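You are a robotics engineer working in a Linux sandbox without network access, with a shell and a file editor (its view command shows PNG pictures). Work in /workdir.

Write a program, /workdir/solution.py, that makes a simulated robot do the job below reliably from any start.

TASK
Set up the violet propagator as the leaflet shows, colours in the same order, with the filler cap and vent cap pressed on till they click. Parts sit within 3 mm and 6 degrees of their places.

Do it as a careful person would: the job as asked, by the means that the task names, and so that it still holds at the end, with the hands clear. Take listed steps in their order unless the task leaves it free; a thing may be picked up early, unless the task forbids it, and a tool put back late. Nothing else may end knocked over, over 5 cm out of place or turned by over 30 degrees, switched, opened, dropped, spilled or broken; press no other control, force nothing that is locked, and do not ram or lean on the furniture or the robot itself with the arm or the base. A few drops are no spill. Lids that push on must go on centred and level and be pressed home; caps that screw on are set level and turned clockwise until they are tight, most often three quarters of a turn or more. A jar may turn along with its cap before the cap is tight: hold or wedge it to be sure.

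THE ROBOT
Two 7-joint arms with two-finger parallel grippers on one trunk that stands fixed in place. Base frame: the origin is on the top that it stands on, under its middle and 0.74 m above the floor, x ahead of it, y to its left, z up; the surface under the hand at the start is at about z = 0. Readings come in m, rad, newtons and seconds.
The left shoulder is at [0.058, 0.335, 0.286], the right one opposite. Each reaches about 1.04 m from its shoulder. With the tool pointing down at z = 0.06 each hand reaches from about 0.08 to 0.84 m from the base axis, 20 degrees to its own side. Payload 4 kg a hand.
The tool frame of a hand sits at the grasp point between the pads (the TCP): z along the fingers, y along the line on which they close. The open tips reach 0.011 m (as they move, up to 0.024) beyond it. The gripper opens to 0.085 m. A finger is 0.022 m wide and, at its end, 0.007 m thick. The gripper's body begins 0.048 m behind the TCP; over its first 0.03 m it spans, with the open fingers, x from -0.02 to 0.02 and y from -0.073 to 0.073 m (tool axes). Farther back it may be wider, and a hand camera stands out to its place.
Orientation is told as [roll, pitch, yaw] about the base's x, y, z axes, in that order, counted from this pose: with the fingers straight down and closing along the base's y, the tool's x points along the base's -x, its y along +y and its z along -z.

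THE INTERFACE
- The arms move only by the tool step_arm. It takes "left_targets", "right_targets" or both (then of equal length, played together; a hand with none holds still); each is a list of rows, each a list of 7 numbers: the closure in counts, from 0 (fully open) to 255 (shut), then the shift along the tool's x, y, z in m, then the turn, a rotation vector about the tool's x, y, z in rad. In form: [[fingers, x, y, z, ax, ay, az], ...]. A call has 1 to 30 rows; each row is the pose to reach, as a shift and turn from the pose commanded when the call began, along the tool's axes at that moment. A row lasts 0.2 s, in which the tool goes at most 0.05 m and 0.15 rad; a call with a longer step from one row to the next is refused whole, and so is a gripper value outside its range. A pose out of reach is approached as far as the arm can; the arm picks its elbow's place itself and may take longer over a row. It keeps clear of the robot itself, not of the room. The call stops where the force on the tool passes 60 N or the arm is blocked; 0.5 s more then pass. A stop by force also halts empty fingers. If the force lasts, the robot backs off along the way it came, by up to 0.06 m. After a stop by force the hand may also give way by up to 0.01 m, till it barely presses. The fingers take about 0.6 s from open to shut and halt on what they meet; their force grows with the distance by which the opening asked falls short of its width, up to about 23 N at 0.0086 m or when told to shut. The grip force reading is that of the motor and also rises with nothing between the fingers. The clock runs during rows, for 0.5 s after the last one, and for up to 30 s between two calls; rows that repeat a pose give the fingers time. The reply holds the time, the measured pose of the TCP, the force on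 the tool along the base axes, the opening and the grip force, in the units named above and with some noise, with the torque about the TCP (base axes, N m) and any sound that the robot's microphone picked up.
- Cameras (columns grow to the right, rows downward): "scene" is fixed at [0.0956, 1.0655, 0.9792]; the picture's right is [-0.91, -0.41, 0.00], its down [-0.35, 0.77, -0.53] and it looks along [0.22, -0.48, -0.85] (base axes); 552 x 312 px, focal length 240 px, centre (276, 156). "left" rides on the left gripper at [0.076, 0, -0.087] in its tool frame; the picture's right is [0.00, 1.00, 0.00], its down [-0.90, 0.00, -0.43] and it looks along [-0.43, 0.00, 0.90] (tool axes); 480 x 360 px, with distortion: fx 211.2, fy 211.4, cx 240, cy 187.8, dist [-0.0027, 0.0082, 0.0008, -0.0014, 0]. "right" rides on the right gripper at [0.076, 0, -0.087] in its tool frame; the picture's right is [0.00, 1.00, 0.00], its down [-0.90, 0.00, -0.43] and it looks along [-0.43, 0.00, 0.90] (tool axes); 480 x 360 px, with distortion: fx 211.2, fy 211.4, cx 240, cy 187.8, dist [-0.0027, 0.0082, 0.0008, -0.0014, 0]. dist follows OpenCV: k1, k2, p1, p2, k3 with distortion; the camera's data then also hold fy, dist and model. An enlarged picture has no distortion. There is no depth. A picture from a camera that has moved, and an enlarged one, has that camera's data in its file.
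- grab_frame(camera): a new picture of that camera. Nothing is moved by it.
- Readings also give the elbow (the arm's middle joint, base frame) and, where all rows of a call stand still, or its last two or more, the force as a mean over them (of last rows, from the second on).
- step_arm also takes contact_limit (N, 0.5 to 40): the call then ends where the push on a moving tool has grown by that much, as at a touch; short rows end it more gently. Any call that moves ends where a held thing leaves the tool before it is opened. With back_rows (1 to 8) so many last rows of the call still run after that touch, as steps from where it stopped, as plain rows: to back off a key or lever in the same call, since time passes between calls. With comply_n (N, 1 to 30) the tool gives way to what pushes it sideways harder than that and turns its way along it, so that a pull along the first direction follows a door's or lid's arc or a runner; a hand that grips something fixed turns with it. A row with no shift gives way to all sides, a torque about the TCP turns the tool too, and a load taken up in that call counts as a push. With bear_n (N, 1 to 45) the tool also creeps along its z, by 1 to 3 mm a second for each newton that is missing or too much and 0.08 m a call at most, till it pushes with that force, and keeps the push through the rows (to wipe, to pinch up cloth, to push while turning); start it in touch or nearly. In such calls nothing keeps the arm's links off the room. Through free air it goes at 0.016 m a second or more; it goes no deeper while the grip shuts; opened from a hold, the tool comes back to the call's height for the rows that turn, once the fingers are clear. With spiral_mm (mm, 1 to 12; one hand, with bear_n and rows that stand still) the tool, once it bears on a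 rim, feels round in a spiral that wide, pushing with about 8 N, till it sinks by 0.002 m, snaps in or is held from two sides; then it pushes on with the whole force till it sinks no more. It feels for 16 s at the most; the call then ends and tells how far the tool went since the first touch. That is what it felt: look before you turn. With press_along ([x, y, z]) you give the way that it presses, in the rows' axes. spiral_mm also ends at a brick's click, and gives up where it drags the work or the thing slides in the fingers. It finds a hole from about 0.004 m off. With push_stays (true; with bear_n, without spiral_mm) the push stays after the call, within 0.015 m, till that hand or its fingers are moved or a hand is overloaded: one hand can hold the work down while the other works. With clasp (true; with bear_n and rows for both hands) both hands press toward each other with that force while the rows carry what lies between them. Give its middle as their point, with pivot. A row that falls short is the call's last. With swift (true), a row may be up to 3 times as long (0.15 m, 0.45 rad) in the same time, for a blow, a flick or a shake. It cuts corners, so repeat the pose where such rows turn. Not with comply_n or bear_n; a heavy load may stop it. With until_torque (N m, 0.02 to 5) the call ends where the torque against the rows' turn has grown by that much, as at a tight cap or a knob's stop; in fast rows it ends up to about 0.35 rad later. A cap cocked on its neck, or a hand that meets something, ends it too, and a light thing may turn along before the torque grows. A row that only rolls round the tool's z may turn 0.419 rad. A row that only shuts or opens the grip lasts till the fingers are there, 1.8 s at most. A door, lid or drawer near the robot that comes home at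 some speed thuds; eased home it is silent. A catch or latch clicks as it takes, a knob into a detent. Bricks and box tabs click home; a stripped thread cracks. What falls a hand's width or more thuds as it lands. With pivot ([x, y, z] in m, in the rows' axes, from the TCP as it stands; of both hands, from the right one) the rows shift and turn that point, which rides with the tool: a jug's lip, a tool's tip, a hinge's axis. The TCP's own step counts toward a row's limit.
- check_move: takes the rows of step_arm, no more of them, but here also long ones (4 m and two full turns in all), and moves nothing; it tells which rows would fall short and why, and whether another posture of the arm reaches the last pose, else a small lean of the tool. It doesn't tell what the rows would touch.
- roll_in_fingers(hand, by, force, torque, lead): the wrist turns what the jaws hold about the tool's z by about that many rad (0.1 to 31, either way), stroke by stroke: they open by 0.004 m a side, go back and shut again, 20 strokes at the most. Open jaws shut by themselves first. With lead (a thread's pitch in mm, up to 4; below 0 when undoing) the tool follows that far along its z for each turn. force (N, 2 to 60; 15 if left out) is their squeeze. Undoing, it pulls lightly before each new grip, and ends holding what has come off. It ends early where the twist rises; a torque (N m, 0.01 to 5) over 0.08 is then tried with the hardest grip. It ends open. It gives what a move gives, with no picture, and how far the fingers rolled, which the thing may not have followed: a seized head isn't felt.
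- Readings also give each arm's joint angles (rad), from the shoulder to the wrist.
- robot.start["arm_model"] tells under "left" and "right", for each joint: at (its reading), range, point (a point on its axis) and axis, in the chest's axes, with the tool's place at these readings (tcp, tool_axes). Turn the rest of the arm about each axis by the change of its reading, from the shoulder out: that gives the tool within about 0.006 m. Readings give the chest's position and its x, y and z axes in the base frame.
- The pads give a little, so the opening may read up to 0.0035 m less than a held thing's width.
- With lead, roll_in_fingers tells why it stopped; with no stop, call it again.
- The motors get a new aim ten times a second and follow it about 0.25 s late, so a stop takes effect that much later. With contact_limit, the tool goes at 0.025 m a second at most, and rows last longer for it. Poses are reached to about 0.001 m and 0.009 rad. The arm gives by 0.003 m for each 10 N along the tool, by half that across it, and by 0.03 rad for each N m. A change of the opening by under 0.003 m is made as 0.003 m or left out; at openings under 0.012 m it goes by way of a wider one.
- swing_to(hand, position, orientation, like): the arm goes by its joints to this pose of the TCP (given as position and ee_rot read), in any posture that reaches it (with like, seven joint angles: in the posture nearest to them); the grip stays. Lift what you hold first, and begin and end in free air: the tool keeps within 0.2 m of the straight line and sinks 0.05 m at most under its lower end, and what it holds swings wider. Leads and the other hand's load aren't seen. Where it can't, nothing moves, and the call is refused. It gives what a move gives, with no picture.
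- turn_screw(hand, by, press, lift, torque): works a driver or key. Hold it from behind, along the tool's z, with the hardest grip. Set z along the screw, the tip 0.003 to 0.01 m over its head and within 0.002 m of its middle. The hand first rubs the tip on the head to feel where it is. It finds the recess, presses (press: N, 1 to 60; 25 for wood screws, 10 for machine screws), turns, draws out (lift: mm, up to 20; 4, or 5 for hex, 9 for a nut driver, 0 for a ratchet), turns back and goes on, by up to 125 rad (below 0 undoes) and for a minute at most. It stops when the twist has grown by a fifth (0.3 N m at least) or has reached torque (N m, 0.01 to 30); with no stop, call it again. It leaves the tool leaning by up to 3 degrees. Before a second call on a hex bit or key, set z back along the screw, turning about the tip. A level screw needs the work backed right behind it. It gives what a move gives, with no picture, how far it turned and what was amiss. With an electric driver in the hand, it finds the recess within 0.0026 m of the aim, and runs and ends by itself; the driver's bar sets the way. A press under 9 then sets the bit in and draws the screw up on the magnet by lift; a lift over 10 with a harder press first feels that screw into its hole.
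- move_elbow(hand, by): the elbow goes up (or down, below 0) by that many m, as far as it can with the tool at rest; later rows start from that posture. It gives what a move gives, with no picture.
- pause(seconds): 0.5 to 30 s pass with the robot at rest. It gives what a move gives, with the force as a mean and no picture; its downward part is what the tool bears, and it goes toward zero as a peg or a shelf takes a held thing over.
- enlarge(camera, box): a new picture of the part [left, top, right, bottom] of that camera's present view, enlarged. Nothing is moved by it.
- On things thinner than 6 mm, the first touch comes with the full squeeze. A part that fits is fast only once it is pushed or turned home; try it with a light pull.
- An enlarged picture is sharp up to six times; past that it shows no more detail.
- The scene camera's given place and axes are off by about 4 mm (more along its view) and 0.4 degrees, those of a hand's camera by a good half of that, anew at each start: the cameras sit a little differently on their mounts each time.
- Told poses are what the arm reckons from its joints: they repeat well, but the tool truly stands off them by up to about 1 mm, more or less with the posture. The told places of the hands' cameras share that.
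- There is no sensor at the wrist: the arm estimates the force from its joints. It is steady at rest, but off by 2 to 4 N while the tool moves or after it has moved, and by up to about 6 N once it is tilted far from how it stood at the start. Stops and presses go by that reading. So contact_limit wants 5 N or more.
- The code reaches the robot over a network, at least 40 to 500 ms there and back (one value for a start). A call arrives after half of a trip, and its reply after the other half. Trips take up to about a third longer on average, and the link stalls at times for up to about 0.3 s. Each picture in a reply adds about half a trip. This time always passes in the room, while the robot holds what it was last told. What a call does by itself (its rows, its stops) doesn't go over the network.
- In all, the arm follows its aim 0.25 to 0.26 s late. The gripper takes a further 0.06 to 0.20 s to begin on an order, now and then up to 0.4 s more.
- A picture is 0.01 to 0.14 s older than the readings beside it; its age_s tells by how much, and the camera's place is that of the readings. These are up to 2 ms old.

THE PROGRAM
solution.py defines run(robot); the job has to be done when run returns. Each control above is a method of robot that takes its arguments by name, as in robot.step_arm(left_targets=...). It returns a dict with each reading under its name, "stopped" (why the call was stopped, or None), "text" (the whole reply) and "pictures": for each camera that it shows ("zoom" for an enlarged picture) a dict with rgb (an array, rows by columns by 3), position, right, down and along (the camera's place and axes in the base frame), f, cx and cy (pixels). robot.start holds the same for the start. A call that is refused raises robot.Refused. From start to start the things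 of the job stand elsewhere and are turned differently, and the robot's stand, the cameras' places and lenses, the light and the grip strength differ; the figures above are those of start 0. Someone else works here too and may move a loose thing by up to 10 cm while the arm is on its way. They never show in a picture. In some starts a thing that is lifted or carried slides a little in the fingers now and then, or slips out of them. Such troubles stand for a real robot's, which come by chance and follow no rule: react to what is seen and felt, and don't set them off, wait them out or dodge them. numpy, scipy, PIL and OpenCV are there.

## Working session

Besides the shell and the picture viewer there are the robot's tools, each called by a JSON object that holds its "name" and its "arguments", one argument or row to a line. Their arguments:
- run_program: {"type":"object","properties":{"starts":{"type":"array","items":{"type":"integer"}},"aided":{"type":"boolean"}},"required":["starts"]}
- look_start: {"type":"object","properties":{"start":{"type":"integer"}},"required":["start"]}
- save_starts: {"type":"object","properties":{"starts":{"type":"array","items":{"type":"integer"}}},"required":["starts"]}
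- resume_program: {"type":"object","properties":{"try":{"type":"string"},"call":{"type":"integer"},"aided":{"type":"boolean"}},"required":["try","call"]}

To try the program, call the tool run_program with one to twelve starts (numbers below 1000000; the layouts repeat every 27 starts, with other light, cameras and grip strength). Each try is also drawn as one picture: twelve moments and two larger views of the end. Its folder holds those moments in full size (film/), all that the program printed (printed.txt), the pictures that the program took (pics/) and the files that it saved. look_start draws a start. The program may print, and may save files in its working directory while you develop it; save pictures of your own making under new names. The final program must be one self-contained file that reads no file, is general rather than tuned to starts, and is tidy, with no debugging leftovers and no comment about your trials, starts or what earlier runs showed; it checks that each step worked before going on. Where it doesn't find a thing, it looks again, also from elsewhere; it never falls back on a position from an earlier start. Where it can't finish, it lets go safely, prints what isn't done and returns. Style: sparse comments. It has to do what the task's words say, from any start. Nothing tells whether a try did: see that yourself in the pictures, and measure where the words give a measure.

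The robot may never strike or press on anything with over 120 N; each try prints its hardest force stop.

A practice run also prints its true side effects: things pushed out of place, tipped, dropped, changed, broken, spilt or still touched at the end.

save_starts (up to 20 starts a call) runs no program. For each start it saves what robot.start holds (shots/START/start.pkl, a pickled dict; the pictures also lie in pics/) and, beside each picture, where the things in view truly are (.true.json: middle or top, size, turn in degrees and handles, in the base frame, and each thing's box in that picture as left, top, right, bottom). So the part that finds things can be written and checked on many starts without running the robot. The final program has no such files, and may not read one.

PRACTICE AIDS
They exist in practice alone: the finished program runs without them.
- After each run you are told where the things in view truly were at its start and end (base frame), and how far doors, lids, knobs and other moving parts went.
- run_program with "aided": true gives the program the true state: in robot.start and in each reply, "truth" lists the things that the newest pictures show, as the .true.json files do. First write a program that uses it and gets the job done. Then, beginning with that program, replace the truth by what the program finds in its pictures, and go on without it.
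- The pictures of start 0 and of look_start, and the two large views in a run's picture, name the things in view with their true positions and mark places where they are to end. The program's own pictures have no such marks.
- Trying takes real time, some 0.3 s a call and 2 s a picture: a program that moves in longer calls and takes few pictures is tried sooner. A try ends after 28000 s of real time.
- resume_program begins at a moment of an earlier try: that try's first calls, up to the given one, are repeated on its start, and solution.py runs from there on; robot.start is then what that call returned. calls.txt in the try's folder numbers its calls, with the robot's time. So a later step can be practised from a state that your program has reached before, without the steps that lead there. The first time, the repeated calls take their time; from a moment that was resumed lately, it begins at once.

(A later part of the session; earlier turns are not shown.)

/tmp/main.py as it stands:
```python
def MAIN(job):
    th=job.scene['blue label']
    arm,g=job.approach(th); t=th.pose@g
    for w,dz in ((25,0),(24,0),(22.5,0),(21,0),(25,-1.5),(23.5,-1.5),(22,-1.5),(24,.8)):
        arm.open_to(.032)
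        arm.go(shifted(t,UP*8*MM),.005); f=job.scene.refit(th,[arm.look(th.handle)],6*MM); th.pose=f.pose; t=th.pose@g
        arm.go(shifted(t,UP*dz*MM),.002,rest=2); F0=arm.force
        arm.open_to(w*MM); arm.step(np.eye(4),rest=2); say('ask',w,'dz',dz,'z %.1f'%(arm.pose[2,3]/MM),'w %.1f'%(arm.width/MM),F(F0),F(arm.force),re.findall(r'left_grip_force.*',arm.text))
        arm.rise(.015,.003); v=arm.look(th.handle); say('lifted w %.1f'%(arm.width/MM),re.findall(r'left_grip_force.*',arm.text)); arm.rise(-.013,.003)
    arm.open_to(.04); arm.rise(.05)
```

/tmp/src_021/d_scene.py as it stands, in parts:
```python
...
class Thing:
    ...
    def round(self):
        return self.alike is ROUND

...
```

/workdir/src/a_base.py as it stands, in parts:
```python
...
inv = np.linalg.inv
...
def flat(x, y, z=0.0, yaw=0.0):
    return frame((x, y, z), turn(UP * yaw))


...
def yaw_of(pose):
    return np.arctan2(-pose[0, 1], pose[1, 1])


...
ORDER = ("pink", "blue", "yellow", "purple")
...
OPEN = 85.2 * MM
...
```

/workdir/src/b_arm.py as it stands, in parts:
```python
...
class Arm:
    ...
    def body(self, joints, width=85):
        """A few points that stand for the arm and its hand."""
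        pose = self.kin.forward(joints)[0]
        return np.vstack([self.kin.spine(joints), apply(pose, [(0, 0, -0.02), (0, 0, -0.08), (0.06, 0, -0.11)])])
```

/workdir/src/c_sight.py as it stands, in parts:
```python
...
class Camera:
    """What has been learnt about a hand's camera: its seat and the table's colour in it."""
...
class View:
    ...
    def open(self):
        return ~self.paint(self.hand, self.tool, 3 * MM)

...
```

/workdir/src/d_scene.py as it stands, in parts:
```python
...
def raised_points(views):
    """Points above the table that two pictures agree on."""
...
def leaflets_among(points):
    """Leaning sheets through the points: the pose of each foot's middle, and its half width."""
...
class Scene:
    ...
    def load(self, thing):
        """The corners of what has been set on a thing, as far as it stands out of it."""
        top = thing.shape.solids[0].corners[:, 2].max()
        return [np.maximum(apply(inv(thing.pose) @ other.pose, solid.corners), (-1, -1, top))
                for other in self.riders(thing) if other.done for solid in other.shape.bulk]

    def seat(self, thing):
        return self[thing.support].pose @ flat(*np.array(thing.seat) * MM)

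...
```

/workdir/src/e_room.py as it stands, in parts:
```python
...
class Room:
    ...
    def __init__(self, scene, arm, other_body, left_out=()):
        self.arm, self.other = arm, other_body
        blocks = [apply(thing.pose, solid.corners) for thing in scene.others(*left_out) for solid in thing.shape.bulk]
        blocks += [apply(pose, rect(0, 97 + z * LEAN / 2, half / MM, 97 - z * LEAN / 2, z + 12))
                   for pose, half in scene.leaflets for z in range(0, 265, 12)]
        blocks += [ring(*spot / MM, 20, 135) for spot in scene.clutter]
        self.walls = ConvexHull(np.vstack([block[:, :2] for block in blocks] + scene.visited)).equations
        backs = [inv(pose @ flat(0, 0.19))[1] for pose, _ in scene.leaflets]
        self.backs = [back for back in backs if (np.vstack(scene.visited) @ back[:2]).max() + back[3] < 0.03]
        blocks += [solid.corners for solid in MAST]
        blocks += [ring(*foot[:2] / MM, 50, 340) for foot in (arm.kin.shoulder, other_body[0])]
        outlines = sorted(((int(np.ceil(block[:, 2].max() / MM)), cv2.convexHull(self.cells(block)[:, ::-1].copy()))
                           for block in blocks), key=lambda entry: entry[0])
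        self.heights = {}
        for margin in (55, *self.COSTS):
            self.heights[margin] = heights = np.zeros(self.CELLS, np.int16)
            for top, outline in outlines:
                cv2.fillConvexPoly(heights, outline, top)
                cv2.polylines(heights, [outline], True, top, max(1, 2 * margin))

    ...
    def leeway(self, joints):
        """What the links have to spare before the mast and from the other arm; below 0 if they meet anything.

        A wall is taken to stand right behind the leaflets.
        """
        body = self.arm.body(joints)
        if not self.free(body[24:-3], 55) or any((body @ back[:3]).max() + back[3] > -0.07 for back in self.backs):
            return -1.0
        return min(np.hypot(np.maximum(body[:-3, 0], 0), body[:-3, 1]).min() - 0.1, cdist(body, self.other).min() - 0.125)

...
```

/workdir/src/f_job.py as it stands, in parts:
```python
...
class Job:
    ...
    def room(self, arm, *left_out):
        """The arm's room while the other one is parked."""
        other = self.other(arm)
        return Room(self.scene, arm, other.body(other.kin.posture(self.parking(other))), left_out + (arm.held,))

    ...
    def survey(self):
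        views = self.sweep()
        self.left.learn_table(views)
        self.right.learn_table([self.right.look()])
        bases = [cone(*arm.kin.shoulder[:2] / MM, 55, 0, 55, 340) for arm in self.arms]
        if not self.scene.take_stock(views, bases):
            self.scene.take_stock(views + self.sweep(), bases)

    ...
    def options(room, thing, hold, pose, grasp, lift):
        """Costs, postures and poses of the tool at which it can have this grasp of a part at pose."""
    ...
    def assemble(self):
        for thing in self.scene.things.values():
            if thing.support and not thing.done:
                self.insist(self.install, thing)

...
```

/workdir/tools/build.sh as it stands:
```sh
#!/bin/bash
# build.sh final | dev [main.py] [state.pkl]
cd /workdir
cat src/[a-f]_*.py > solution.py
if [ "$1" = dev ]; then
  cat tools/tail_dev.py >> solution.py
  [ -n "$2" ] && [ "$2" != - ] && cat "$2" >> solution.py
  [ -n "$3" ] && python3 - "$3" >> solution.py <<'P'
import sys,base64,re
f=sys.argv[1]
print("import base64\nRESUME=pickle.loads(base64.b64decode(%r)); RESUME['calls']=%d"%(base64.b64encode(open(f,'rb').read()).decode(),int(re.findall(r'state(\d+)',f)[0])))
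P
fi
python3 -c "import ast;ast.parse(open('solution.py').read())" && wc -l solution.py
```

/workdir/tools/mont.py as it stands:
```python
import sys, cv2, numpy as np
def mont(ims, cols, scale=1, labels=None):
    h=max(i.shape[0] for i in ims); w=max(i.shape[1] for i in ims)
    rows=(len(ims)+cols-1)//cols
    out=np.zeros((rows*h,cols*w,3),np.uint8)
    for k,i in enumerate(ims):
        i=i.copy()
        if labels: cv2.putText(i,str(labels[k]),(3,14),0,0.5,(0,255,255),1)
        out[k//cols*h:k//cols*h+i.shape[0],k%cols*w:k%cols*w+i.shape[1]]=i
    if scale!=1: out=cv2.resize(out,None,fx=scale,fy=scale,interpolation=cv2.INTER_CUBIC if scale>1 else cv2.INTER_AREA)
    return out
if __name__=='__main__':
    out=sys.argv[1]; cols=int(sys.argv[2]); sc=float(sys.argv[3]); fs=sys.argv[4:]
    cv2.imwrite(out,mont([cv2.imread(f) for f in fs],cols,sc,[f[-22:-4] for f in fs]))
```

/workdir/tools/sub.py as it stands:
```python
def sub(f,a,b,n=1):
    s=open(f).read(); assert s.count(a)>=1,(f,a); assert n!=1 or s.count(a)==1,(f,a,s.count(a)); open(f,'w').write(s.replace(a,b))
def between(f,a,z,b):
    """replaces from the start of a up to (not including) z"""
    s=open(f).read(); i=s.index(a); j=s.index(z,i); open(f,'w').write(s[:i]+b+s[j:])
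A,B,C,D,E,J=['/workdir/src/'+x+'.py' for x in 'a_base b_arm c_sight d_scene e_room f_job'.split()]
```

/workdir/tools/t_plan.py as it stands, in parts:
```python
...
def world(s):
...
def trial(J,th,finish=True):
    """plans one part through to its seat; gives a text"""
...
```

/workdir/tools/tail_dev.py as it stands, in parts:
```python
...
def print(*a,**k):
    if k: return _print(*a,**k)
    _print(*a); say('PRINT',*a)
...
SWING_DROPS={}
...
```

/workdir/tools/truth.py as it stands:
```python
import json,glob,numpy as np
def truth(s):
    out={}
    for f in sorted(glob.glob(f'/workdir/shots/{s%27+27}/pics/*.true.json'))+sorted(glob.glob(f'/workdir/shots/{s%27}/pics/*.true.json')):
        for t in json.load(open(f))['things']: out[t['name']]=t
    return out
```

```bash
cd /workdir; cat src/c_sight.py; cat tools/t_find.py tools/t_plan.py
```

```text
# ---------------------------------------------------------------- pictures

# Colours as log(red / green) and log(blue / green), counted from those of the table.
PALETTE = (("wood", 0, 0), ("wood", 0.1, -0.2), ("grey", -0.13, 0.22), ("grey", -0.18, 0.36),
           ("green", -0.45, -0.03), ("green", -0.5, -0.45), ("green", -0.65, 0.15),
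           ("blue", -0.38, 0.6), ("blue", -0.55, 0.9), ("purple", 0.2, 0.66), ("purple", 0.38, 1.0),
           ("pink", 0.27, 0.32), ("pink", 0.5, 0.45), ("red", 0.58, 0.03), ("red", 1.0, 0.15),
           ("yellow", 0.05, -0.7))


def camera_pose(picture):
    axes = np.column_stack([picture["right"], picture["down"], picture["along"]])
    return frame(picture["position"], Rotation.from_matrix(axes).as_matrix())


class Camera:
    """What has been learnt about a hand's camera: its seat and the table's colour in it."""

    def __init__(self):
        self.fix, self.fitted, self.table = np.eye(4), False, None


class View:
    def __init__(self, picture, camera, width):
        rgb = np.asarray(picture["rgb"], np.float32)
        self.camera, self.size = camera, np.array(rgb.shape[1::-1])
        self.f, self.centre = picture["f"], np.array([picture["cx"], picture["cy"]]) - 0.5
        self.told = camera_pose(picture)
        self.tool = self.told @ inv(MOUNT)
        self.hand = hand_solids(round(width / MM))[:9]
        self.tint = np.log(cv2.GaussianBlur(rgb, (0, 0), 0.5 + self.f / 1200) + 3)
        self.tone = cv2.GaussianBlur(np.sqrt(rgb + 4), (0, 0), 1.0)

    @property
    def pose(self):
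        return self.told @ self.camera.fix

    @property
    def eye(self):
        return self.pose[:3, 3]

    @cached_property
    def open(self):
        return ~self.paint(self.hand, self.tool, 3 * MM)

    @cached_property
    def colours(self):
        tint = self.tint - self.camera.table
        red, blue = tint[..., 0] - tint[..., 1], tint[..., 2] - tint[..., 1]
        nearest = np.argmin([(red - r) ** 2 + (blue - b) ** 2 for _, r, b in PALETTE], 0)
        names = np.array([entry[0] for entry in PALETTE])
        masks = {name: (names == name)[nearest] for name in names}
        masks["label"] = np.any([masks[name] for name in ORDER], 0)
        masks["soil"] = masks["green"] | masks["grey"]
        return masks

    def project(self, points):
        pose = self.pose
        local = (points - pose[:3, 3]) @ pose[:3, :3]
        return local[..., :2] / np.maximum(local[..., 2:], 5 * MM) * self.f + self.centre

    def ground(self, pixels, z):
        rays = np.c_[(pixels - self.centre) / self.f, np.ones(len(pixels))] @ self.pose[:3, :3].T
        return self.eye + rays * (z - self.eye[2]) / np.minimum(rays[:, 2:], -0.05)

    def at(self, image, points):
        column, row = np.round(self.project(points)).astype(int).T
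        return image[row, column]

    def frames(self, points, border=4):
        pixels = self.project(points)
        return ((pixels > border) & (pixels < self.size - 1 - border)).all(-1)

    def shows(self, points, things=()):
        """Which points lie in the picture with neither the hand nor things before them."""
        shown = self.frames(points)
        for solids, pose, grow in [(self.hand, self.tool, 1.5 * MM)] + list(things):
            back = inv(pose)
            eye = apply(back, self.eye)
            for solid in solids:
                shown[shown] = solid.entry(eye, apply(back, points[shown]), grow) == 1
        return shown

    def paint(self, solids, pose, grow=0.0):
        mask = np.zeros(self.size[::-1], np.uint8)
        for solid in solids:
            self.fill(mask, apply(pose, solid.corners + grow * solid.outward), 1)
        return mask > 0

    def fill(self, mask, corners, value):
        pixels = np.round(np.clip(self.project(corners), -2e4, 2e4) * 8).astype(np.int32)
        cv2.fillConvexPoly(mask, cv2.convexHull(pixels), value, shift=3)

    def scan(self, image, pixels, across, steps):
        """The picture along short lines through the pixels."""
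        line = pixels[:, None] + across[:, None] * steps[:, None]
        along = (across[:, ::-1] * (-1, 1))[:, None]
        return sum(cv2.remap(image, (line + along * side).astype(np.float32), None, cv2.INTER_LINEAR,
                             borderMode=cv2.BORDER_REPLICATE) for side in (-2.5, 0, 2.5)) / 3


# ---------------------------------------------------------------- fitting shapes

class Edges:
    """The edges in a picture that lie near points on a shape's own edges."""

    def __init__(self, fit, view, reach):
        eye, self.middle = apply(inv(fit.pose), view.eye), apply(fit.pose, fit.pivot)
        points, along = fit.shape.edge_points(eye, max(4 * norm(self.middle - view.eye) / view.f, 0.8 * MM))
        points, along = apply(fit.pose, points), along @ fit.pose[:3, :3].T
        shown = view.shows(points, fit.blockers)
        self.fit, self.view, self.points, self.count = fit, view, points[shown], shown.sum()
        if self.count < 6:
            return
        local = apply(inv(view.pose), self.points)
        plane = np.cross(local, along[shown] @ view.pose[:3, :3])
        plane /= norm(plane[:, :2], axis=1)[:, None] + 1e-12
        self.normal, self.pixel = plane @ view.pose[:3, :3].T, local[:, 2] / view.f
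        self.blur = np.maximum(0.5 * self.pixel, 0.15 * MM)
        self.by_shape = np.c_[self.normal, np.cross(self.points - self.middle, self.normal)]
        self.by_camera = -np.c_[plane, np.cross(local, plane)]
        self.span = max(2, int(np.ceil(reach / np.median(self.pixel))))
        self.steps, self.line = np.arange(-self.span, self.span + 1), (view.project(self.points), plane[:, :2])
        tone = view.scan(view.tone, *self.line, np.arange(-self.span - 2, self.span + 3))
        slope = norm(tone[:, 2:] - tone[:, :-2], axis=2)
        before, here, after = slope[:, :-2], slope[:, 1:-1], slope[:, 2:]
        self.peaks = here * ((here >= before) & (here > after))
        self.fine = np.clip(0.5 * (before - after) / np.minimum(before - 2 * here + after, -1e-6), -0.5, 0.5)

    def nearest(self):
        """For each point, the way to the likeliest edge and how clear that is."""
        liking = np.sqrt(self.peaks) * np.exp(-0.5 * (self.steps / (0.6 * self.span)) ** 2)
        best = np.arange(self.count), liking.argmax(1)
        return (self.steps[best[1]] + self.fine[best]) * self.pixel, np.clip(2 * self.peaks[best] - 0.5, 0, 1)

    def merits(self, moves, slack):
        """How clear an edge each point lies on after each of the moves."""
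        width = max(slack / np.median(self.pixel), 0.8)
        near = -0.5 * (np.arange(-int(3 * width), int(3 * width) + 1) / width) ** 2
        merit = grey_dilation(0.7 * np.log(np.clip(self.peaks - 0.2, 1e-9, 2)), structure=near[None],
                              mode="constant", cval=-20)
        steps = np.round(moves @ self.by_shape.T / self.pixel).astype(int) + self.span + 1
        merits = np.pad(np.exp(merit), ((0, 0), (1, 1)))[np.arange(self.count), np.clip(steps, 0, 2 * self.span + 2)]
        if self.fit.colour and self.fit.shape not in (TROUGH, STAND) and self.inward.any():
            change = self.colour_change(moves, width)
            merits[:, self.inward != 0] = merits[:, self.inward != 0] * (1 + 0.8 * change) + 1.5 * change
        return merits

    @cached_property
    def inward(self):
        """For each point, the side on which the shape's colour lies; 0 where both sides are alike."""
        back = inv(self.fit.pose)
        first, second = (self.fit.shape.coloured(apply(back, self.view.eye), apply(back, self.points + way * self.normal))[0]
                         for way in (-0.5 * MM, 0.5 * MM))
        return second.astype(int) - first

    def colour_change(self, moves, width):
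        """How much more of the shape's colour lies inside its outline than outside."""
        view, outline = self.view, self.inward != 0
        own = cv2.GaussianBlur(view.colours[self.fit.colour].astype(np.float32), (0, 0), 0.7 * width)
        points, (_, across) = self.points[outline], self.line
        pixels = view.project(points + moves[:, None, :3] + np.cross(moves[:, None, 3:], points - self.middle))
        inward = (across * self.inward[:, None])[outline] * max(np.clip(view.f / 200, 2, 4), width)
        inside, outside = (cv2.remap(own, (pixels + side).astype(np.float32), None, cv2.INTER_LINEAR)
                           for side in (inward, -inward))
        return inside - outside


class Fit:
    """A shape's pose, moved till its edges lie on those in the pictures.

    give tells how far its pivot may stray from rest, along and about the axes of a level frame.
    """

    def __init__(self, shape, colour, pose, give, blockers, rest, axes=None, pivot=None):
        self.shape, self.colour, self.pose, self.blockers, self.rest = shape, colour, pose, blockers, rest
        self.pivot = shape.middle if pivot is None else pivot
        axes = np.kron(np.eye(2), level(rest if axes is None else axes)[:3, :3])
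        self.firmness = axes / np.array(give, float) ** 2 @ axes.T
        self.hits, self.support, self.share, self.score = 0, 0.0, 1.0, 0.0

    @property
    def middle(self):
        return apply(self.pose, self.shape.middle)

    def strayed(self):
        return np.r_[apply(self.pose, self.pivot) - apply(self.rest, self.pivot), turn_of(self.pose @ inv(self.rest))]

    def move(self, step):
        pivot = frame(apply(self.pose, self.pivot))
        self.pose = pivot @ twist(step) @ inv(pivot) @ self.pose

    def edges(self, views, reach):
        return [edges for edges in (Edges(self, view, reach) for view in views) if edges.count >= 6]

    def weights(self, slopes):
        """Edges that run in a rare direction count for more."""
        weights = np.sum(slopes @ inv(slopes.T @ slopes / MM ** 2 + self.firmness) * slopes, 1) ** 0.7
        return weights / weights.sum()

    def explore(self, views, reach):
        """Tries many moves of up to reach at once, and makes the best."""
        found, dice = self.edges(views, 1.5 * reach), np.random.default_rng(0)
        if not found:
            return
        firmness = self.firmness + np.diag(np.repeat([1.6 / reach, 0.8 * self.shape.length / reach], 3) ** 2)
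        root = np.linalg.cholesky(inv(firmness))
        weights = self.weights(np.vstack([edges.by_shape for edges in found]))
        best = -np.linalg.solve(firmness, self.firmness @ self.strayed())[None]
        for spread in (1, 0.4, 0.2, 0.1, 0.05):
            moves = np.vstack([best, best[np.arange(1500) % len(best)] + spread * dice.normal(size=(1500, 6)) @ root.T])
            off = moves + self.strayed()
            merit = np.hstack([edges.merits(moves, 0.25 * MM + 0.12 * spread * reach) for edges in found]) @ weights
            order = np.argsort(0.01 * np.sum(off @ self.firmness * off, 1) - merit)
            best = moves[order[:int(60 * spread) + 5]]
        self.move(best[0])

    def refine(self, views, reaches, camera=None):
        """Draws the edges onto the nearest ones; with camera, its seat on the hand is fitted too."""
        seat = np.repeat([3 * MM, 0.006], 3) if camera else np.full(6, 1e-9)
        firmness = block_diag(self.firmness, np.diag(1 / seat ** 2))
        for reach in reaches:
            rows = [(*edges.nearest(), edges.blur, np.full(edges.count, min(1, 60 / edges.count)),
                     np.c_[edges.by_shape, edges.by_camera]) for edges in self.edges(views, reach)]
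            if not rows:
                return
            misfit, weight, blur, share, slope = map(np.concatenate, zip(*rows))
            off = np.r_[self.strayed(), np.r_[camera.fix[:3, 3], turn_of(camera.fix)] if camera else np.zeros(6)]
            step, scale = np.zeros(12), np.maximum(reach / 2.5, 1.5 * blur)
            for _ in range(8):
                trust = weight * share / (1 + ((misfit - slope @ step) / scale) ** 2) ** 2 / blur ** 2
                step = np.linalg.solve(slope.T @ (slope * trust[:, None]) + firmness,
                                       slope.T @ (trust * misfit) - firmness @ off)
            met = (np.abs(misfit - slope @ step) < 2.5 * blur) & (weight > 0.2)
            self.hits, self.support = met.sum(), met @ self.weights(slope[:, :6]) * min(len(met) / 20, 1)
            self.move(step[:6])
            if camera:
                camera.fix = camera.fix @ twist(step[6:])

    def settle(self, views, reach):
        self.explore(views, reach)
        if reach > 3 * MM:
            self.explore(views, 2 * MM)
        self.refine(views, (0.9 * MM, 0.6 * MM, 0.6 * MM))


def overlap(shape, colour, views, ignored, pose, load=()):
    """How well the shape's outline covers its colour, and no more than that, from 0 to 1.

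    load holds the corners of bodies that stand on the shape and hide it.
    """
    areas, own, soil = np.zeros((3, 4))
    for view, skip in zip(views, ignored):
        if not view.frames(apply(pose, shape.corners)).any():
            continue
        # Zones: 1 round the shape, 2 on it, 3 in its wells.
        zones = np.zeros(view.size[::-1], np.uint8)
        view.fill(zones, apply(pose, shape.corners + 9 * MM * np.sign(shape.corners - shape.middle)), 1)
        left, upper, wide, high = cv2.boundingRect(zones)
        for solid in shape.solids:
            view.fill(zones, apply(pose, solid.corners), 2)
        for x, y, radius, _, top in shape.wells / MM:
            if apply(inv(pose), view.eye)[2] > top * MM:
                view.fill(zones, apply(pose, ring(x, y, radius, top)), 3)
        for corners in load:
            view.fill(zones, apply(pose, corners), 0)
        window = np.s_[upper:upper + high, left:left + wide]
        zones = zones[window] * ~skip[window]
        areas += np.bincount(zones.ravel(), minlength=4)
        own += np.bincount(zones[view.colours[colour][window]], minlength=4)
        soil += np.bincount(zones[view.colours["soil"][window]], minlength=4)
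    planted = 0.1 + 0.9 * min(1, 1.5 * (soil[3] + 10) / (areas[3] + 10)) if shape is POT else 1
    return own[2] / (areas[2] + own[1] + own[3] + 10) * (1 - 0.8 * (own[1] / (areas[1] + 1)) ** 2) * planted


def climb(score, pose, stride, swing, ways):
    """Shifts pose along the ways, and turns it on the table, while its score grows."""
    best = score(pose)
    while stride > 1.2 * MM:
        tries = [shifted(pose, stride * way) for way in np.vstack([ways, -ways])]
        if swing:
            tries += [frame(pose[:3, 3], turn(UP * way * stride * swing) @ pose[:3, :3]) for way in (1, -1)]
        scores = [score(other) for other in tries]
        if max(scores) > best:
            best, pose = max(scores), tries[np.argmax(scores)]
        else:
            stride /= 2
    return best, pose


def blobs(view, mask, z):
    """Patches of a mask as they lie at height z: middle, direction and length."""
    mask = (mask & view.open).astype(np.uint8)
    count, labels = cv2.connectedComponents(cv2.dilate(mask, np.ones((3, 3), np.uint8)))
    labels *= mask
    for k in np.flatnonzero(np.bincount(labels.ravel(), minlength=count)[1:] >= 5) + 1:
        points = view.ground(np.argwhere(labels == k)[:, ::-1], z)[:, :2]
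        middle, sides, angle = cv2.minAreaRect(points.astype(np.float32))
        yield np.array(middle), np.radians(angle + 90 * (sides[1] > sides[0])), max(sides)
import sys,time
from off import *
def dpose(thing,pose,t):
    tp=tpose(t); d=(pose[:2,3]-tp[:2,3])/MM
    y=0 if thing.alike is ROUND else np.degrees(wrap((yaw_of(pose)-yaw_of(tp))*len(thing.alike))/len(thing.alike))
    return norm(d),y
for s in map(int,sys.argv[1:]):
    t0=time.time(); cam,V=load_views(s); T=truth(s); T={**{n:dict(centre=[0,0,0],foot_top_z=[0,0],yaw=0) for n in NAMES.values()},**T}; sc=Scene(); sc.leaflets=leaflets_among(raised_points(V)); c=np.array([.3,.35,0]); out=[]
    for th in sc.things.values():
        if th.shape in (LABEL,STAND): continue
        fits=sc.search(th,V,c,.85)
        if not fits: out.append(th.name+' NONE'); continue
        sc.place(th,fits[0].pose); d,y=dpose(th,th.pose,T[NAMES[th.name]])
        alt=[f.score for f in fits[1:] if gap(f.pose,fits[0].pose)>.03]
        out.append('%s %.0f/%.0f %.2f%s'%(th.name[:3],d,y,fits[0].score,'(%.2f)'%alt[0] if alt else '')+('!!!' if d>12 or abs(y)>5 else ''))
    ok=sc.search_labels(V,c,.85)
    out.append('lab '+(str([round(dpose(sc[k+' label'],sc[k+' label'].pose,T[k+' plant label'])[0]) for k in ORDER]) if ok else 'NONE'))
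    print(s,'|'.join(out),'%.0fs'%(time.time()-t0))
exec(open('/workdir/tools/off.py').read())
import time
class R:
    class Refused(Exception): pass
def world(s):
    r=R(); r.start=pickle.load(open(f'/workdir/shots/{s}/start.pkl','rb')); J=Job(r); T=truth(s); S=J.scene
    for k,n in NAMES.items():
        if n in T: S.place(S[k],tpose(T[n]))
    if s==12:
        st=tpose(T['label stand']) if 'label stand' in T else tpose([t for n,t in T.items() if 'stand' in n][0])
        for c,x in zip(('blue','purple','pink','yellow'),STAND_X): S[c+' label'].pose=st@flat(x*MM,0,8*MM)
    if S['filler cap'].pose is None: S['filler cap'].pose=flat(.13,.2)
    a,b=S['blue label'].pose,S['yellow label'].pose; S['stand'].pose=flat(*((a+b)/2)[:2,3],0,yaw_of(a))
    S.places=[t.middle[:2] for t in S.others()]
    if 'propagator leaflet' in T: S.leaflets=[(tpose(T['propagator leaflet'])@flat(0,-.0965),.215)]
    else: S.leaflets=[(flat(T['water trough']['centre'][0]+(.09 if abs(T['water trough']['yaw']+90)<20 else .2),T['water trough']['centre'][1],0,-np.pi/2),.215)]
    if 'hanger hook' in T: S.clutter=[np.array(T['hanger hook']['centre'][:2])+d for d in ((.01,0),(-.01,0),(0,.01),(0,-.01))]
    for b in np.radians([95,63,31,-1,-30,-58]): S.visited.append(apply(tool(J.arms[0].kin.around(b,.31,.36),b+np.pi,.05),hand_points(85)[::50])[:,:2])
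    for a in J.arms: a.pose=J.parking(a); a.joints=a.kin.posture(a.pose)
    return J
def jump(a,room,goal):
    rise,kn=room.route(goal); a.pose=goal; a.joints=a.kin.posture(goal); return rise,len(kn)
def trial(J,th,finish=True):
    """plans one part through to its seat; gives a text"""
    S=J.scene; txt=f'{th.name[:2]}{th.name.split()[-1][0]}:'
    for hop in range(4):
        try:
            a,th.hold,g=J.plan(th); o=J.other(a); o.pose=J.parking(o); o.joints=o.kin.posture(o.pose)
            h=th.pose@g
            txt+=f'{"R" if a.name=="right" else ""}{"h%d "%[x is th.hold for x in th.holds].index(True) if th.hold is not th.holds[0] else ""}{np.arcsin(h[2,0]):.2f}'.replace('-0.00','0').replace('0.00','0')
            w=th.hold.width*MM; a.width=w+.014; c1=J.room(a,th).rate(h,[w+.006],0)[0]
            jump(a,J.room(a),shifted(h,UP*th.overhead))
            a.held,a.grip=th,inv(g); a.width=w; a.pose=shifted(h,UP*.035); a.joints=a.kin.posture(a.pose,0); th.held=True
            room=J.room(a); t=J.way_to(a,room,S.seat(th))
            if t is not None:
                c2=room.rate(t,[w,w+.006],0)[0]
                jump(a,room,shifted(t,UP*th.clear*MM))
                if c1>1.1 or c2>1.1: txt+=f'({c1:.1f},{c2:.1f})'
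                break
            for _,goal in J.stopovers(th):
                t=J.way_to(a,room,goal)
                if t is not None: break
            else: raise Trouble('no place')
            jump(a,room,shifted(t,UP*.03)); th.pose=t@a.grip; th.stance=goal; a.held=None; th.held=False; a.pose=shifted(t,UP*th.overhead); a.joints=a.kin.posture(a.pose,0)
            txt+='>put%s t%.0f>'%(np.round(goal[:2,3],2),np.degrees(tilt_of(goal)))
        except Trouble as e: txt+='!'+str(e); break
    else: txt+='!hops'
    for a in J.arms: a.held=None
    th.held=False; th.pose=S.seat(th); return txt
if __name__=='__main__':
  for s in map(int,sys.argv[1:]):
    J=world(s); S=J.scene; t0=time.time()
    out=[trial(J,th) for th in S.things.values() if th.support]
    print(s,*[o for o in out if len(o)>9 or 'R' in o or o[:2]=='do'],'%.0fs'%(time.time()-t0),flush=True)
```

```bash
cd /workdir; tools/build.sh final; cat tools/off.py | head -30; cd tools; (python3 t_find.py 0 4 7 9 12 > /tmp/f1.txt 2>&1 &  python3 t_find.py 16 21 23 24 25 > /tmp/f2.txt 2>&1; wait); cat /tmp/f1.txt /tmp/f2.txt
```

```text
1912 solution.py
import sys,pickle,glob,os
sys.path.insert(0,'/workdir/tools')
from truth import truth
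from mont import mont
for f in sorted(glob.glob('/workdir/src/[a-f]_*.py')): exec(compile(open(f).read(),f,'exec'),globals())
SURV=[0,4,7,9,12,16,21,23,24,25]
NAMES={'trough':'water trough','holder':'pot holder','dome':'clear dome','filler cap':'filler cap','vent cap':'vent cap',**{c+' pot':c+' pot' for c in ORDER},**{c+' label':c+' plant label' for c in ORDER}}
def tpose(t): return flat(*t['centre'][:2],t['foot_top_z'][0],np.radians(t['yaw']))
def survey(s): return pickle.load(open(glob.glob(f'/workdir/runs/*_start{s}/survey.pkl')[-1],'rb'))
def load_views(s):
    m,c,log=survey(s); cam=Camera(); V=[View(p,cam,OPEN) for p in log]
    g=np.mgrid[0.1:0.45:0.01,0.1:0.7:0.01].reshape(2,-1).T; sp=np.c_[g,0*g[:,0]]; t=np.vstack([v.at(v.tint,sp[v.shows(sp)]) for v in V]); cam.table=np.median(t[t[:,0]-t[:,2]>.15],0)
    return cam,V
def bgr(v,gain=None):
    a=(v.tone**2-4)[...,::-1]
    return np.clip(a*(gain or 140/np.percentile(a,75)),0,255).astype(np.uint8).copy()
def classes(v):
    im=np.zeros(v.tone.shape,np.uint8)
    for k,c in dict(wood=(60,90,120),grey=(90,90,90),green=(0,160,0),blue=(255,60,0),purple=(200,0,130),pink=(200,150,255),red=(0,0,255),yellow=(0,255,255)).items(): im[v.colours[k]]=c
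    im[~v.open]//=4
    return im
def draw(v,fits,im=None):
    im=bgr(v) if im is None else im
    for f in fits:
        d=norm(f.pose[:3,3]-v.eye)
        p,a=f.shape.edge_points(apply(inv(f.pose),v.eye),max(5*d/v.f,.5*MM)); p=apply(f.pose,p)
        p=p[v.shows(p,f.blockers)]
        for u in v.project(p): cv2.circle(im,tuple(np.round(u*16).astype(int)),11,(255,255,0),-1,cv2.LINE_AA,4)
    return im
0 tro 3/-0 0.31(0.01)|hol 2/0 0.16(0.00)|pin 1/0 0.09(0.00)|blu 3/0 0.19|yel 1/0 0.07(0.01)|pur 1/0 0.11(0.00)|fil 1/0 0.39(0.02)|dom 4/1 0.05(0.01)|ven 2/0 0.23(0.00)|lab [1, 1, 0, 2] 65s
4 tro 3/0 0.32|hol 3/0 0.26(0.00)|pin 1/0 0.18(0.02)|blu 4/0 0.13(0.00)|yel 2/0 0.05(0.00)|pur 2/0 0.31|fil 3/0 0.39(0.04)|dom 10/0 0.04(0.01)|ven 1/0 0.38(0.01)|lab [1, 2, 2, 2] 62s
7 tro 3/1 0.36(0.04)|hol 3/-0 0.38(0.05)|pin 3/0 0.14(0.01)|blu 4/0 0.14|yel 2/0 0.10(0.00)|pur 3/0 0.19(0.01)|fil 2/0 0.23(0.03)|dom 6/0 0.05(0.02)|ven 3/0 0.38(0.00)|lab [2, 1, 2, 3] 61s
9 tro 5/-0 0.25(0.01)|hol 7/1 0.15(0.00)|pin 3/0 0.18(0.01)|blu 3/0 0.14|yel 3/0 0.05|pur 3/0 0.18|fil 5/0 0.22(0.02)|dom 2/0 0.06(0.01)|ven 4/0 0.28(0.01)|lab [3, 3, 3, 4] 58s
12 tro 4/-0 0.33(0.07)|hol 3/-0 0.42(0.02)|pin 6/0 0.24(0.00)|blu 4/0 0.24(0.00)|yel 6/0 0.19(0.01)|pur 4/0 0.37(0.03)|fil 4/0 0.48|dom 5/-0 0.06(0.01)|ven 4/0 0.29(0.00)|lab [231, 266, 246, 223] 55s
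16 tro 2/-1 0.58(0.04)|hol 1/0 0.43(0.00)|pin 0/0 0.14(0.00)|blu 1/0 0.38(0.01)|yel 1/0 0.13(0.00)|pur 2/0 0.43|fil 0/0 0.59(0.01)|dom 2/-1 0.10(0.01)|ven 1/0 0.42(0.00)|lab [1, 1, 2, 3] 63s
21 tro 6/0 0.28|hol 5/-0 0.31(0.05)|pin 7/0 0.17(0.02)|blu 6/0 0.24(0.00)|yel 5/0 0.06(0.01)|pur 6/0 0.14|fil 6/0 0.33(0.02)|dom 6/0 0.09(0.02)|ven 2/0 0.31(0.00)|lab [3, 160, 4, 2] 56s
23 tro 2/0 0.37(0.04)|hol 2/0 0.34(0.00)|pin 0/0 0.12(0.00)|blu 0/0 0.23(0.01)|yel 1/0 0.13(0.01)|pur 2/0 0.22|fil 0/0 0.37(0.00)|dom 2/-0 0.07(0.01)|ven 1/0 0.38(0.00)|lab [2, 2, 3, 3] 61s
24 tro 2/0 0.34(0.03)|hol 2/0 0.41(0.00)|pin 1/0 0.15(0.01)|blu 3/0 0.05(0.00)|yel 2/0 0.08(0.00)|pur 2/0 0.12(0.00)|fil 654/0 0.35(0.06)!!!|dom 6/0 0.05(0.01)|ven 2/0 0.29(0.00)|lab [1, 3, 1, 4] 66s
25 tro 0/0 0.42(0.04)|hol 1/0 0.42(0.00)|pin 0/0 0.20(0.01)|blu 1/0 0.37(0.00)|yel 1/0 0.08(0.00)|pur 1/0 0.31(0.00)|fil 2/0 0.30(0.04)|dom 1/-1 0.10(0.02)|ven 1/0 0.48(0.00)|lab [1, 0, 1, 1] 61s
```

```bash
cd /workdir/tools; python3 -c "
from truth import truth
for s in (21,24): print(s,[ (n,[round(x,2) for x in t['centre'][:2]]) for n,t in truth(s).items() if 'label' in n or 'filler' in n])"
(python3 t_plan.py 0 1 2 3 4 5 6 7 8 9 10 11 12 > /tmp/f1.txt 2>&1 &  python3 t_plan.py 13 14 15 16 17 18 19 20 22 23 24 25 > /tmp/f2.txt 2>&1; wait); cat /tmp/f1.txt /tmp/f2.txt | cut -c1-250
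```

```text
21 [('pink plant label', [0.47, -0.14]), ('blue plant label', [0.43, -0.07]), ('yellow plant label', [0.49, -0.18]), ('purple plant label', [0.45, -0.11]), ('filler cap', [0.34, 0.07]), ('label stand', [0.46, -0.12])]
24 [('pink plant label', [0.31, 0.24]), ('blue plant label', [0.32, 0.32]), ('yellow plant label', [0.31, 0.2]), ('purple plant label', [0.31, 0.28])]
0 blp:!no hand can get at the blue pot dod:0 vec:0(0.0,1.2) 30s
1 dod:0 vec:0(2.3,1.0) 12s
2 fic:-0.45(1.5,1.0) dod:0 13s
3 dod:0.30 10s
4 bll:0(1.3,0.4) pul:0(1.1,0.6) dod:0.30 11s
5 blp:-0.45(2.0,0.4) pil:0.45(1.2,0.4) bll:0.45(1.5,0.4) pul:-0.45(1.5,0.4) dod:0.45 11s
6 pip:-0.45(1.3,0.1) dod:0 12s
7 dod:0.45 vec:0(1.1,1.0) 12s
8 dod:0 11s
9 dod:0.45 12s
10 dod:0 12s
11 dod:0.45 12s
12 pip:!no hand can get at the pink pot yep:h1 0.97!the left arm finds no free way pup:0.90!the left arm finds no free way yel:!no hand can get at the yellow label dod:0 71s
13 dod:0 vec:0(1.5,1.0) 13s
14 bll:-0.15(1.3,0.4) fic:0(0.0,1.1) dod:0.45 12s
15 dod:0 12s
16 dod:-0.15 10s
17 dod:0 vec:0.15(1.7,1.0) 12s
18 bll:0.45(1.4,0.6) dod:0.30 11s
19 dod:0.30 11s
20 dod:0.30 11s
22 bll:!no hand can get at the blue label pul:!no hand can get at the purple label dod:-0.15 12s
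23 dod:0.30 11s
24 bll:-0.15(1.2,0.4) pul:-0.15(1.3,0.5) dod:-0.15 12s
25 dod:0 vec:-0.15(1.8,1.0) 13s
```

```bash
cd /workdir/tools; cat > t_plan2.py <<'E'
exec(open('/workdir/tools/t_plan.py').read().split("if __name__")[0])
for s in map(int,sys.argv[1:]):
    J=world(s); S=J.scene; T=truth(s); t0=time.time()
    runs=[r for r in sorted(glob.glob('/workdir/runs/*_start*/survey.pkl')) if int(r.split('start')[1].split('/')[0])%27==s]
    m,c,log=pickle.load(open(runs[-1],'rb')); cam=Camera(); V=[View(p,cam,OPEN) for p in log]
    old=S.leaflets; S.leaflets=leaflets_among(raised_points(V))
    print(s,runs[-1][14:26],'propagator leaflet' in T,[(np.round(p[:2,3],2).tolist(),round(np.degrees(yaw_of(p))),round(float(h),2)) for p,h in old+S.leaflets],'backs',len(J.room(J.left).backs))
    out=[trial(J,th) for th in S.things.values() if th.support]
    print(s,*[o for o in out if len(o)>9 or 'R' in o or o[:2]=='do'],'%.0fs'%(time.time()-t0),flush=True)
E
(python3 t_plan2.py 0 22 > /tmp/f1.txt 2>&1 &  python3 t_plan2.py 12 > /tmp/f2.txt 2>&1; wait); cat /tmp/f1.txt /tmp/f2.txt | cut -c1-300
```

```text
0 011_start0/s True [([0.5, 0.51], -94, 0.21), ([0.5, 0.5], -95, 0.21), ([0.52, -0.28], -90, 0.22)] backs 2
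0 blp:!no hand can get at the blue pot dod:0 vec:0(0.0,1.2) 25s
22 022_start130 False [([0.46, 0.58], -90, 0.21), ([0.49, 0.72], -91, 0.21), ([0.47, -0.25], -91, 0.21)] backs 2
22 dod:-0.15 10s
12 029_start147 True [([0.37, -0.06], -140, 0.21), ([0.39, -0.06], -140, 0.21)] backs 1
12 pip:!no hand can get at the pink pot yep:0.90(3.2,0.4) pup:0.90(2.4,2.0) pil:-0.15(2.0,0.4) yel:!no hand can get at the yellow label dod:0 42s
```

```bash
cd /workdir/tools; cat > t3.py <<'E'
exec(open('/workdir/tools/t_plan.py').read().split("if __name__")[0])
for s,name in ((0,'blue pot'),(12,'pink pot'),(12,'yellow label')):
    J=world(s); S=J.scene; T=truth(s)
    print(s,{n:np.round(t.pose[:2,3],2).tolist() for n,t in S.things.items() if 'label' not in n or n==name}, round(np.degrees(yaw_of(S['trough'].pose))))
    for th in S.things.values():
        if th.name==name: break
        if th.support: th.pose=S.seat(th)
    room=J.room(J.left,th); print(np.round(room.backs,2))
    for backs in (room.backs,[]):
        room.backs=backs
        for pose in (th.pose,S.seat(th)):
            o=sorted(((c,h,j) for hold,g,d in th.grasps if hold is th.holds[0] for c,j,h in J.options(room,th,hold,pose,g,.06)),key=lambda e:e[0])
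            print(len(o),[(round(c,1),round(np.degrees(yaw_of(h))),round(np.arcsin(h[2,0]),2)) for c,h,j in o[:4]])
E
python3 t3.py | sed 's/np.float64//g'
```

```text
0 {'trough': [0.25, 0.51], 'holder': [0.46, 0.79], 'pink pot': [0.32, 0.26], 'blue pot': [0.63, 0.16], 'yellow pot': [0.31, 0.35], 'purple pot': [0.2, 0.35], 'filler cap': [0.25, 0.74], 'dome': [0.25, 0.96], 'vent cap': [0.42, 0.69], 'stand': [0.42, 0.21]} -179
[[ 1.   -0.07  0.   -0.65]]
0 []
109 [((0.5), -29, (0.15)), ((0.6), 151, (-0.15)), ((0.7), -29, (0.3)), ((0.7), -14, (0.3))]
183 [((0.5), -32, (-0.3)), ((0.6), -2, (-0.3)), ((0.6), -32, (-0.15)), ((0.7), -47, (0.0))]
109 [((0.5), -29, (0.15)), ((0.6), 151, (-0.15)), ((0.7), -29, (0.3)), ((0.7), -14, (0.3))]
12 {'trough': [0.32, 0.06], 'holder': [0.46, 0.27], 'pink pot': [-0.04, -0.1], 'blue pot': [0.05, -0.15], 'yellow pot': [0.21, -0.4], 'purple pot': [-0.02, -0.24], 'filler cap': [0.17, 0.06], 'dome': [0.63, 0.3], 'vent cap': [0.26, 0.22], 'stand': [0.12, -0.19]} -134
[[ 0.64 -0.77 -0.   -0.48]]
0 []
250 [((0.0), -59, (0.0)), ((0.0), 121, (0.0)), ((0.0), 136, (0.0)), ((0.0), 151, (0.0))]
0 []
250 [((0.0), -59, (0.0)), ((0.0), 121, (0.0)), ((0.0), 136, (0.0)), ((0.0), 151, (0.0))]
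12 {'trough': [0.32, 0.06], 'holder': [0.46, 0.27], 'pink pot': [-0.04, -0.1], 'blue pot': [0.05, -0.15], 'yellow pot': [0.21, -0.4], 'purple pot': [-0.02, -0.24], 'yellow label': [0.07, -0.23], 'filler cap': [0.17, 0.06], 'dome': [0.63, 0.3], 'vent cap': [0.26, 0.22], 'stand': [0.12, -0.19]} -134
[[ 0.64 -0.77 -0.   -0.48]]
0 []
22 [((0.4), -134, (0.0)), ((0.4), 46, (0.0)), ((0.5), -134, (0.15)), ((0.5), 46, (0.15))]
0 []
22 [((0.4), -134, (0.0)), ((0.4), 46, (0.0)), ((0.5), -134, (0.15)), ((0.5), 46, (0.15))]
```

View /workdir/shots/12/pics/000_scene.png

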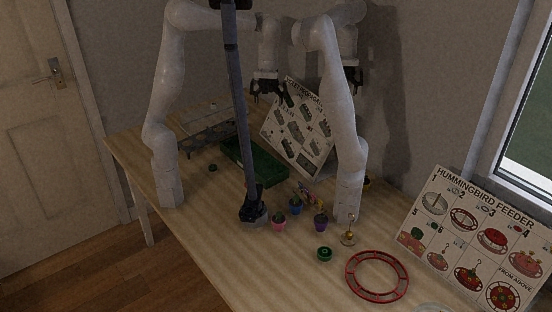

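```bash
cd /workdir/tools; python3 - <<'E'
exec(open('/workdir/tools/sub.py').read())
sub(E,'''        backs = [inv(pose @ flat(0, 0.19))[1] for pose, _ in scene.leaflets]
        self.backs = [back for back in backs if (np.vstack(scene.visited) @ back[:2]).max() + back[3] < 0.03]
''','''        self.backs = [(way, max(way @ foot + 0.12, (np.vstack(scene.visited) @ way).max() + 0.03))
                      for pose, _ in scene.leaflets for way, foot in [pose[:2, 1::2].T]]
''')
sub(E,'''any((body @ back[:3]).max() + back[3] > -0.07 for back in self.backs)''','''any((body[:, :2] @ way).max() > limit for way, limit in self.backs)''')
E
(python3 t_plan2.py 0 22 18 1 2 > /tmp/f1.txt 2>&1 &  python3 t_plan2.py 12 13 14 15 16 > /tmp/f2.txt 2>&1; wait); cat /tmp/f1.txt /tmp/f2.txt | cut -c1-200; grep -E "STOP" ../runs/032_start153/log.txt | cut -c1-220
```

```text
0 011_start0/s True [([0.5, 0.51], -94, 0.21), ([0.5, 0.5], -95, 0.21), ([0.52, -0.28], -90, 0.22)] backs 2
0 dod:0 vec:0(0.0,1.2) 12s
22 022_start130 False [([0.46, 0.58], -90, 0.21), ([0.49, 0.72], -91, 0.21), ([0.47, -0.25], -91, 0.21)] backs 2
22 dod:-0.15 10s
18 032_start153 False [([0.44, 0.59], -90, 0.21), ([0.44, 0.6], -90, 0.21), ([0.41, -0.23], -92, 0.22)] backs 2
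18 bll:0.45(1.4,0.6) dod:0.30 11s
Traceback (most recent call last):
  File "/workdir/tools/t_plan2.py", line 5, in <module>
    m,c,log=pickle.load(open(runs[-1],'rb')); cam=Camera(); V=[View(p,cam,OPEN) for p in log]
                             ~~~~^^^^
IndexError: list index out of range
12 029_start147 True [([0.37, -0.06], -140, 0.21), ([0.39, -0.06], -140, 0.21)] backs 1
12 pip:R0.45(1.6,0.0) pup:R-0.45(1.6,0.4) pil:-0.15(2.0,0.4) yel:R-0.60(1.4,0.4) dod:0 19s
13 029_start148 True [([0.54, 0.32], -88, 0.21), ([0.54, 0.32], -89, 0.22), ([0.51, -0.41], -92, 0.26)] backs 2
13 dod:0 vec:0(1.5,1.0) 13s
14 029_start149 False [([0.42, 0.56], -90, 0.21), ([0.43, 0.63], -90, 0.21), ([0.43, -0.17], -91, 0.23)] backs 2
14 bll:-0.15(1.3,0.4) fic:0(0.0,1.1) dod:0.45 12s
15 029_start150 True [([0.54, 0.16], -90, 0.21), ([0.54, 0.17], -91, 0.21)] backs 1
15 dod:0 12s
16 029_start151 False [([0.54, 0.55], -90, 0.21), ([0.54, 0.55], -92, 0.21), ([0.52, -0.29], -91, 0.22)] backs 2
16 dod:-0.15 10s
  69  209.8    STOP swing_to  [258.6,860.8,203.8] [269.,848.2,205.] w 13.9
 281  699.7    STOP swing_to  [188.3,618.4,359.] [249.1,623.2,354.4] w 58.0
 536 1406.9    STOP swing_to  the force on the tool passed its limit at 60 N (the readings are from after the stop [622.1,273.3,297.] [627.7,351.7,300.6] w 60.7
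 595 1561.8    STOP swing_to  the force on the tool passed its limit at 60 N (the readings are from after the stop [551.2,111.7,349.5] [612.1,198.2,340.6] w 58.0
```

```bash
cd /workdir; cat > v/m2.py <<'E'
def MAIN(job):
    rng=np.random.default_rng(int(abs(job.scene['trough'].pose[1,3])*1e6))
    names=['holder',rng.choice(ORDER)+' pot',rng.choice(ORDER)+' label','filler cap','dome','vent cap']
    for n in names: SWING_DROPS[n]=rng.uniform(.03,.14)
    job.assemble()
E
tools/build.sh dev v/m2.py
```

```text
2064 solution.py
```

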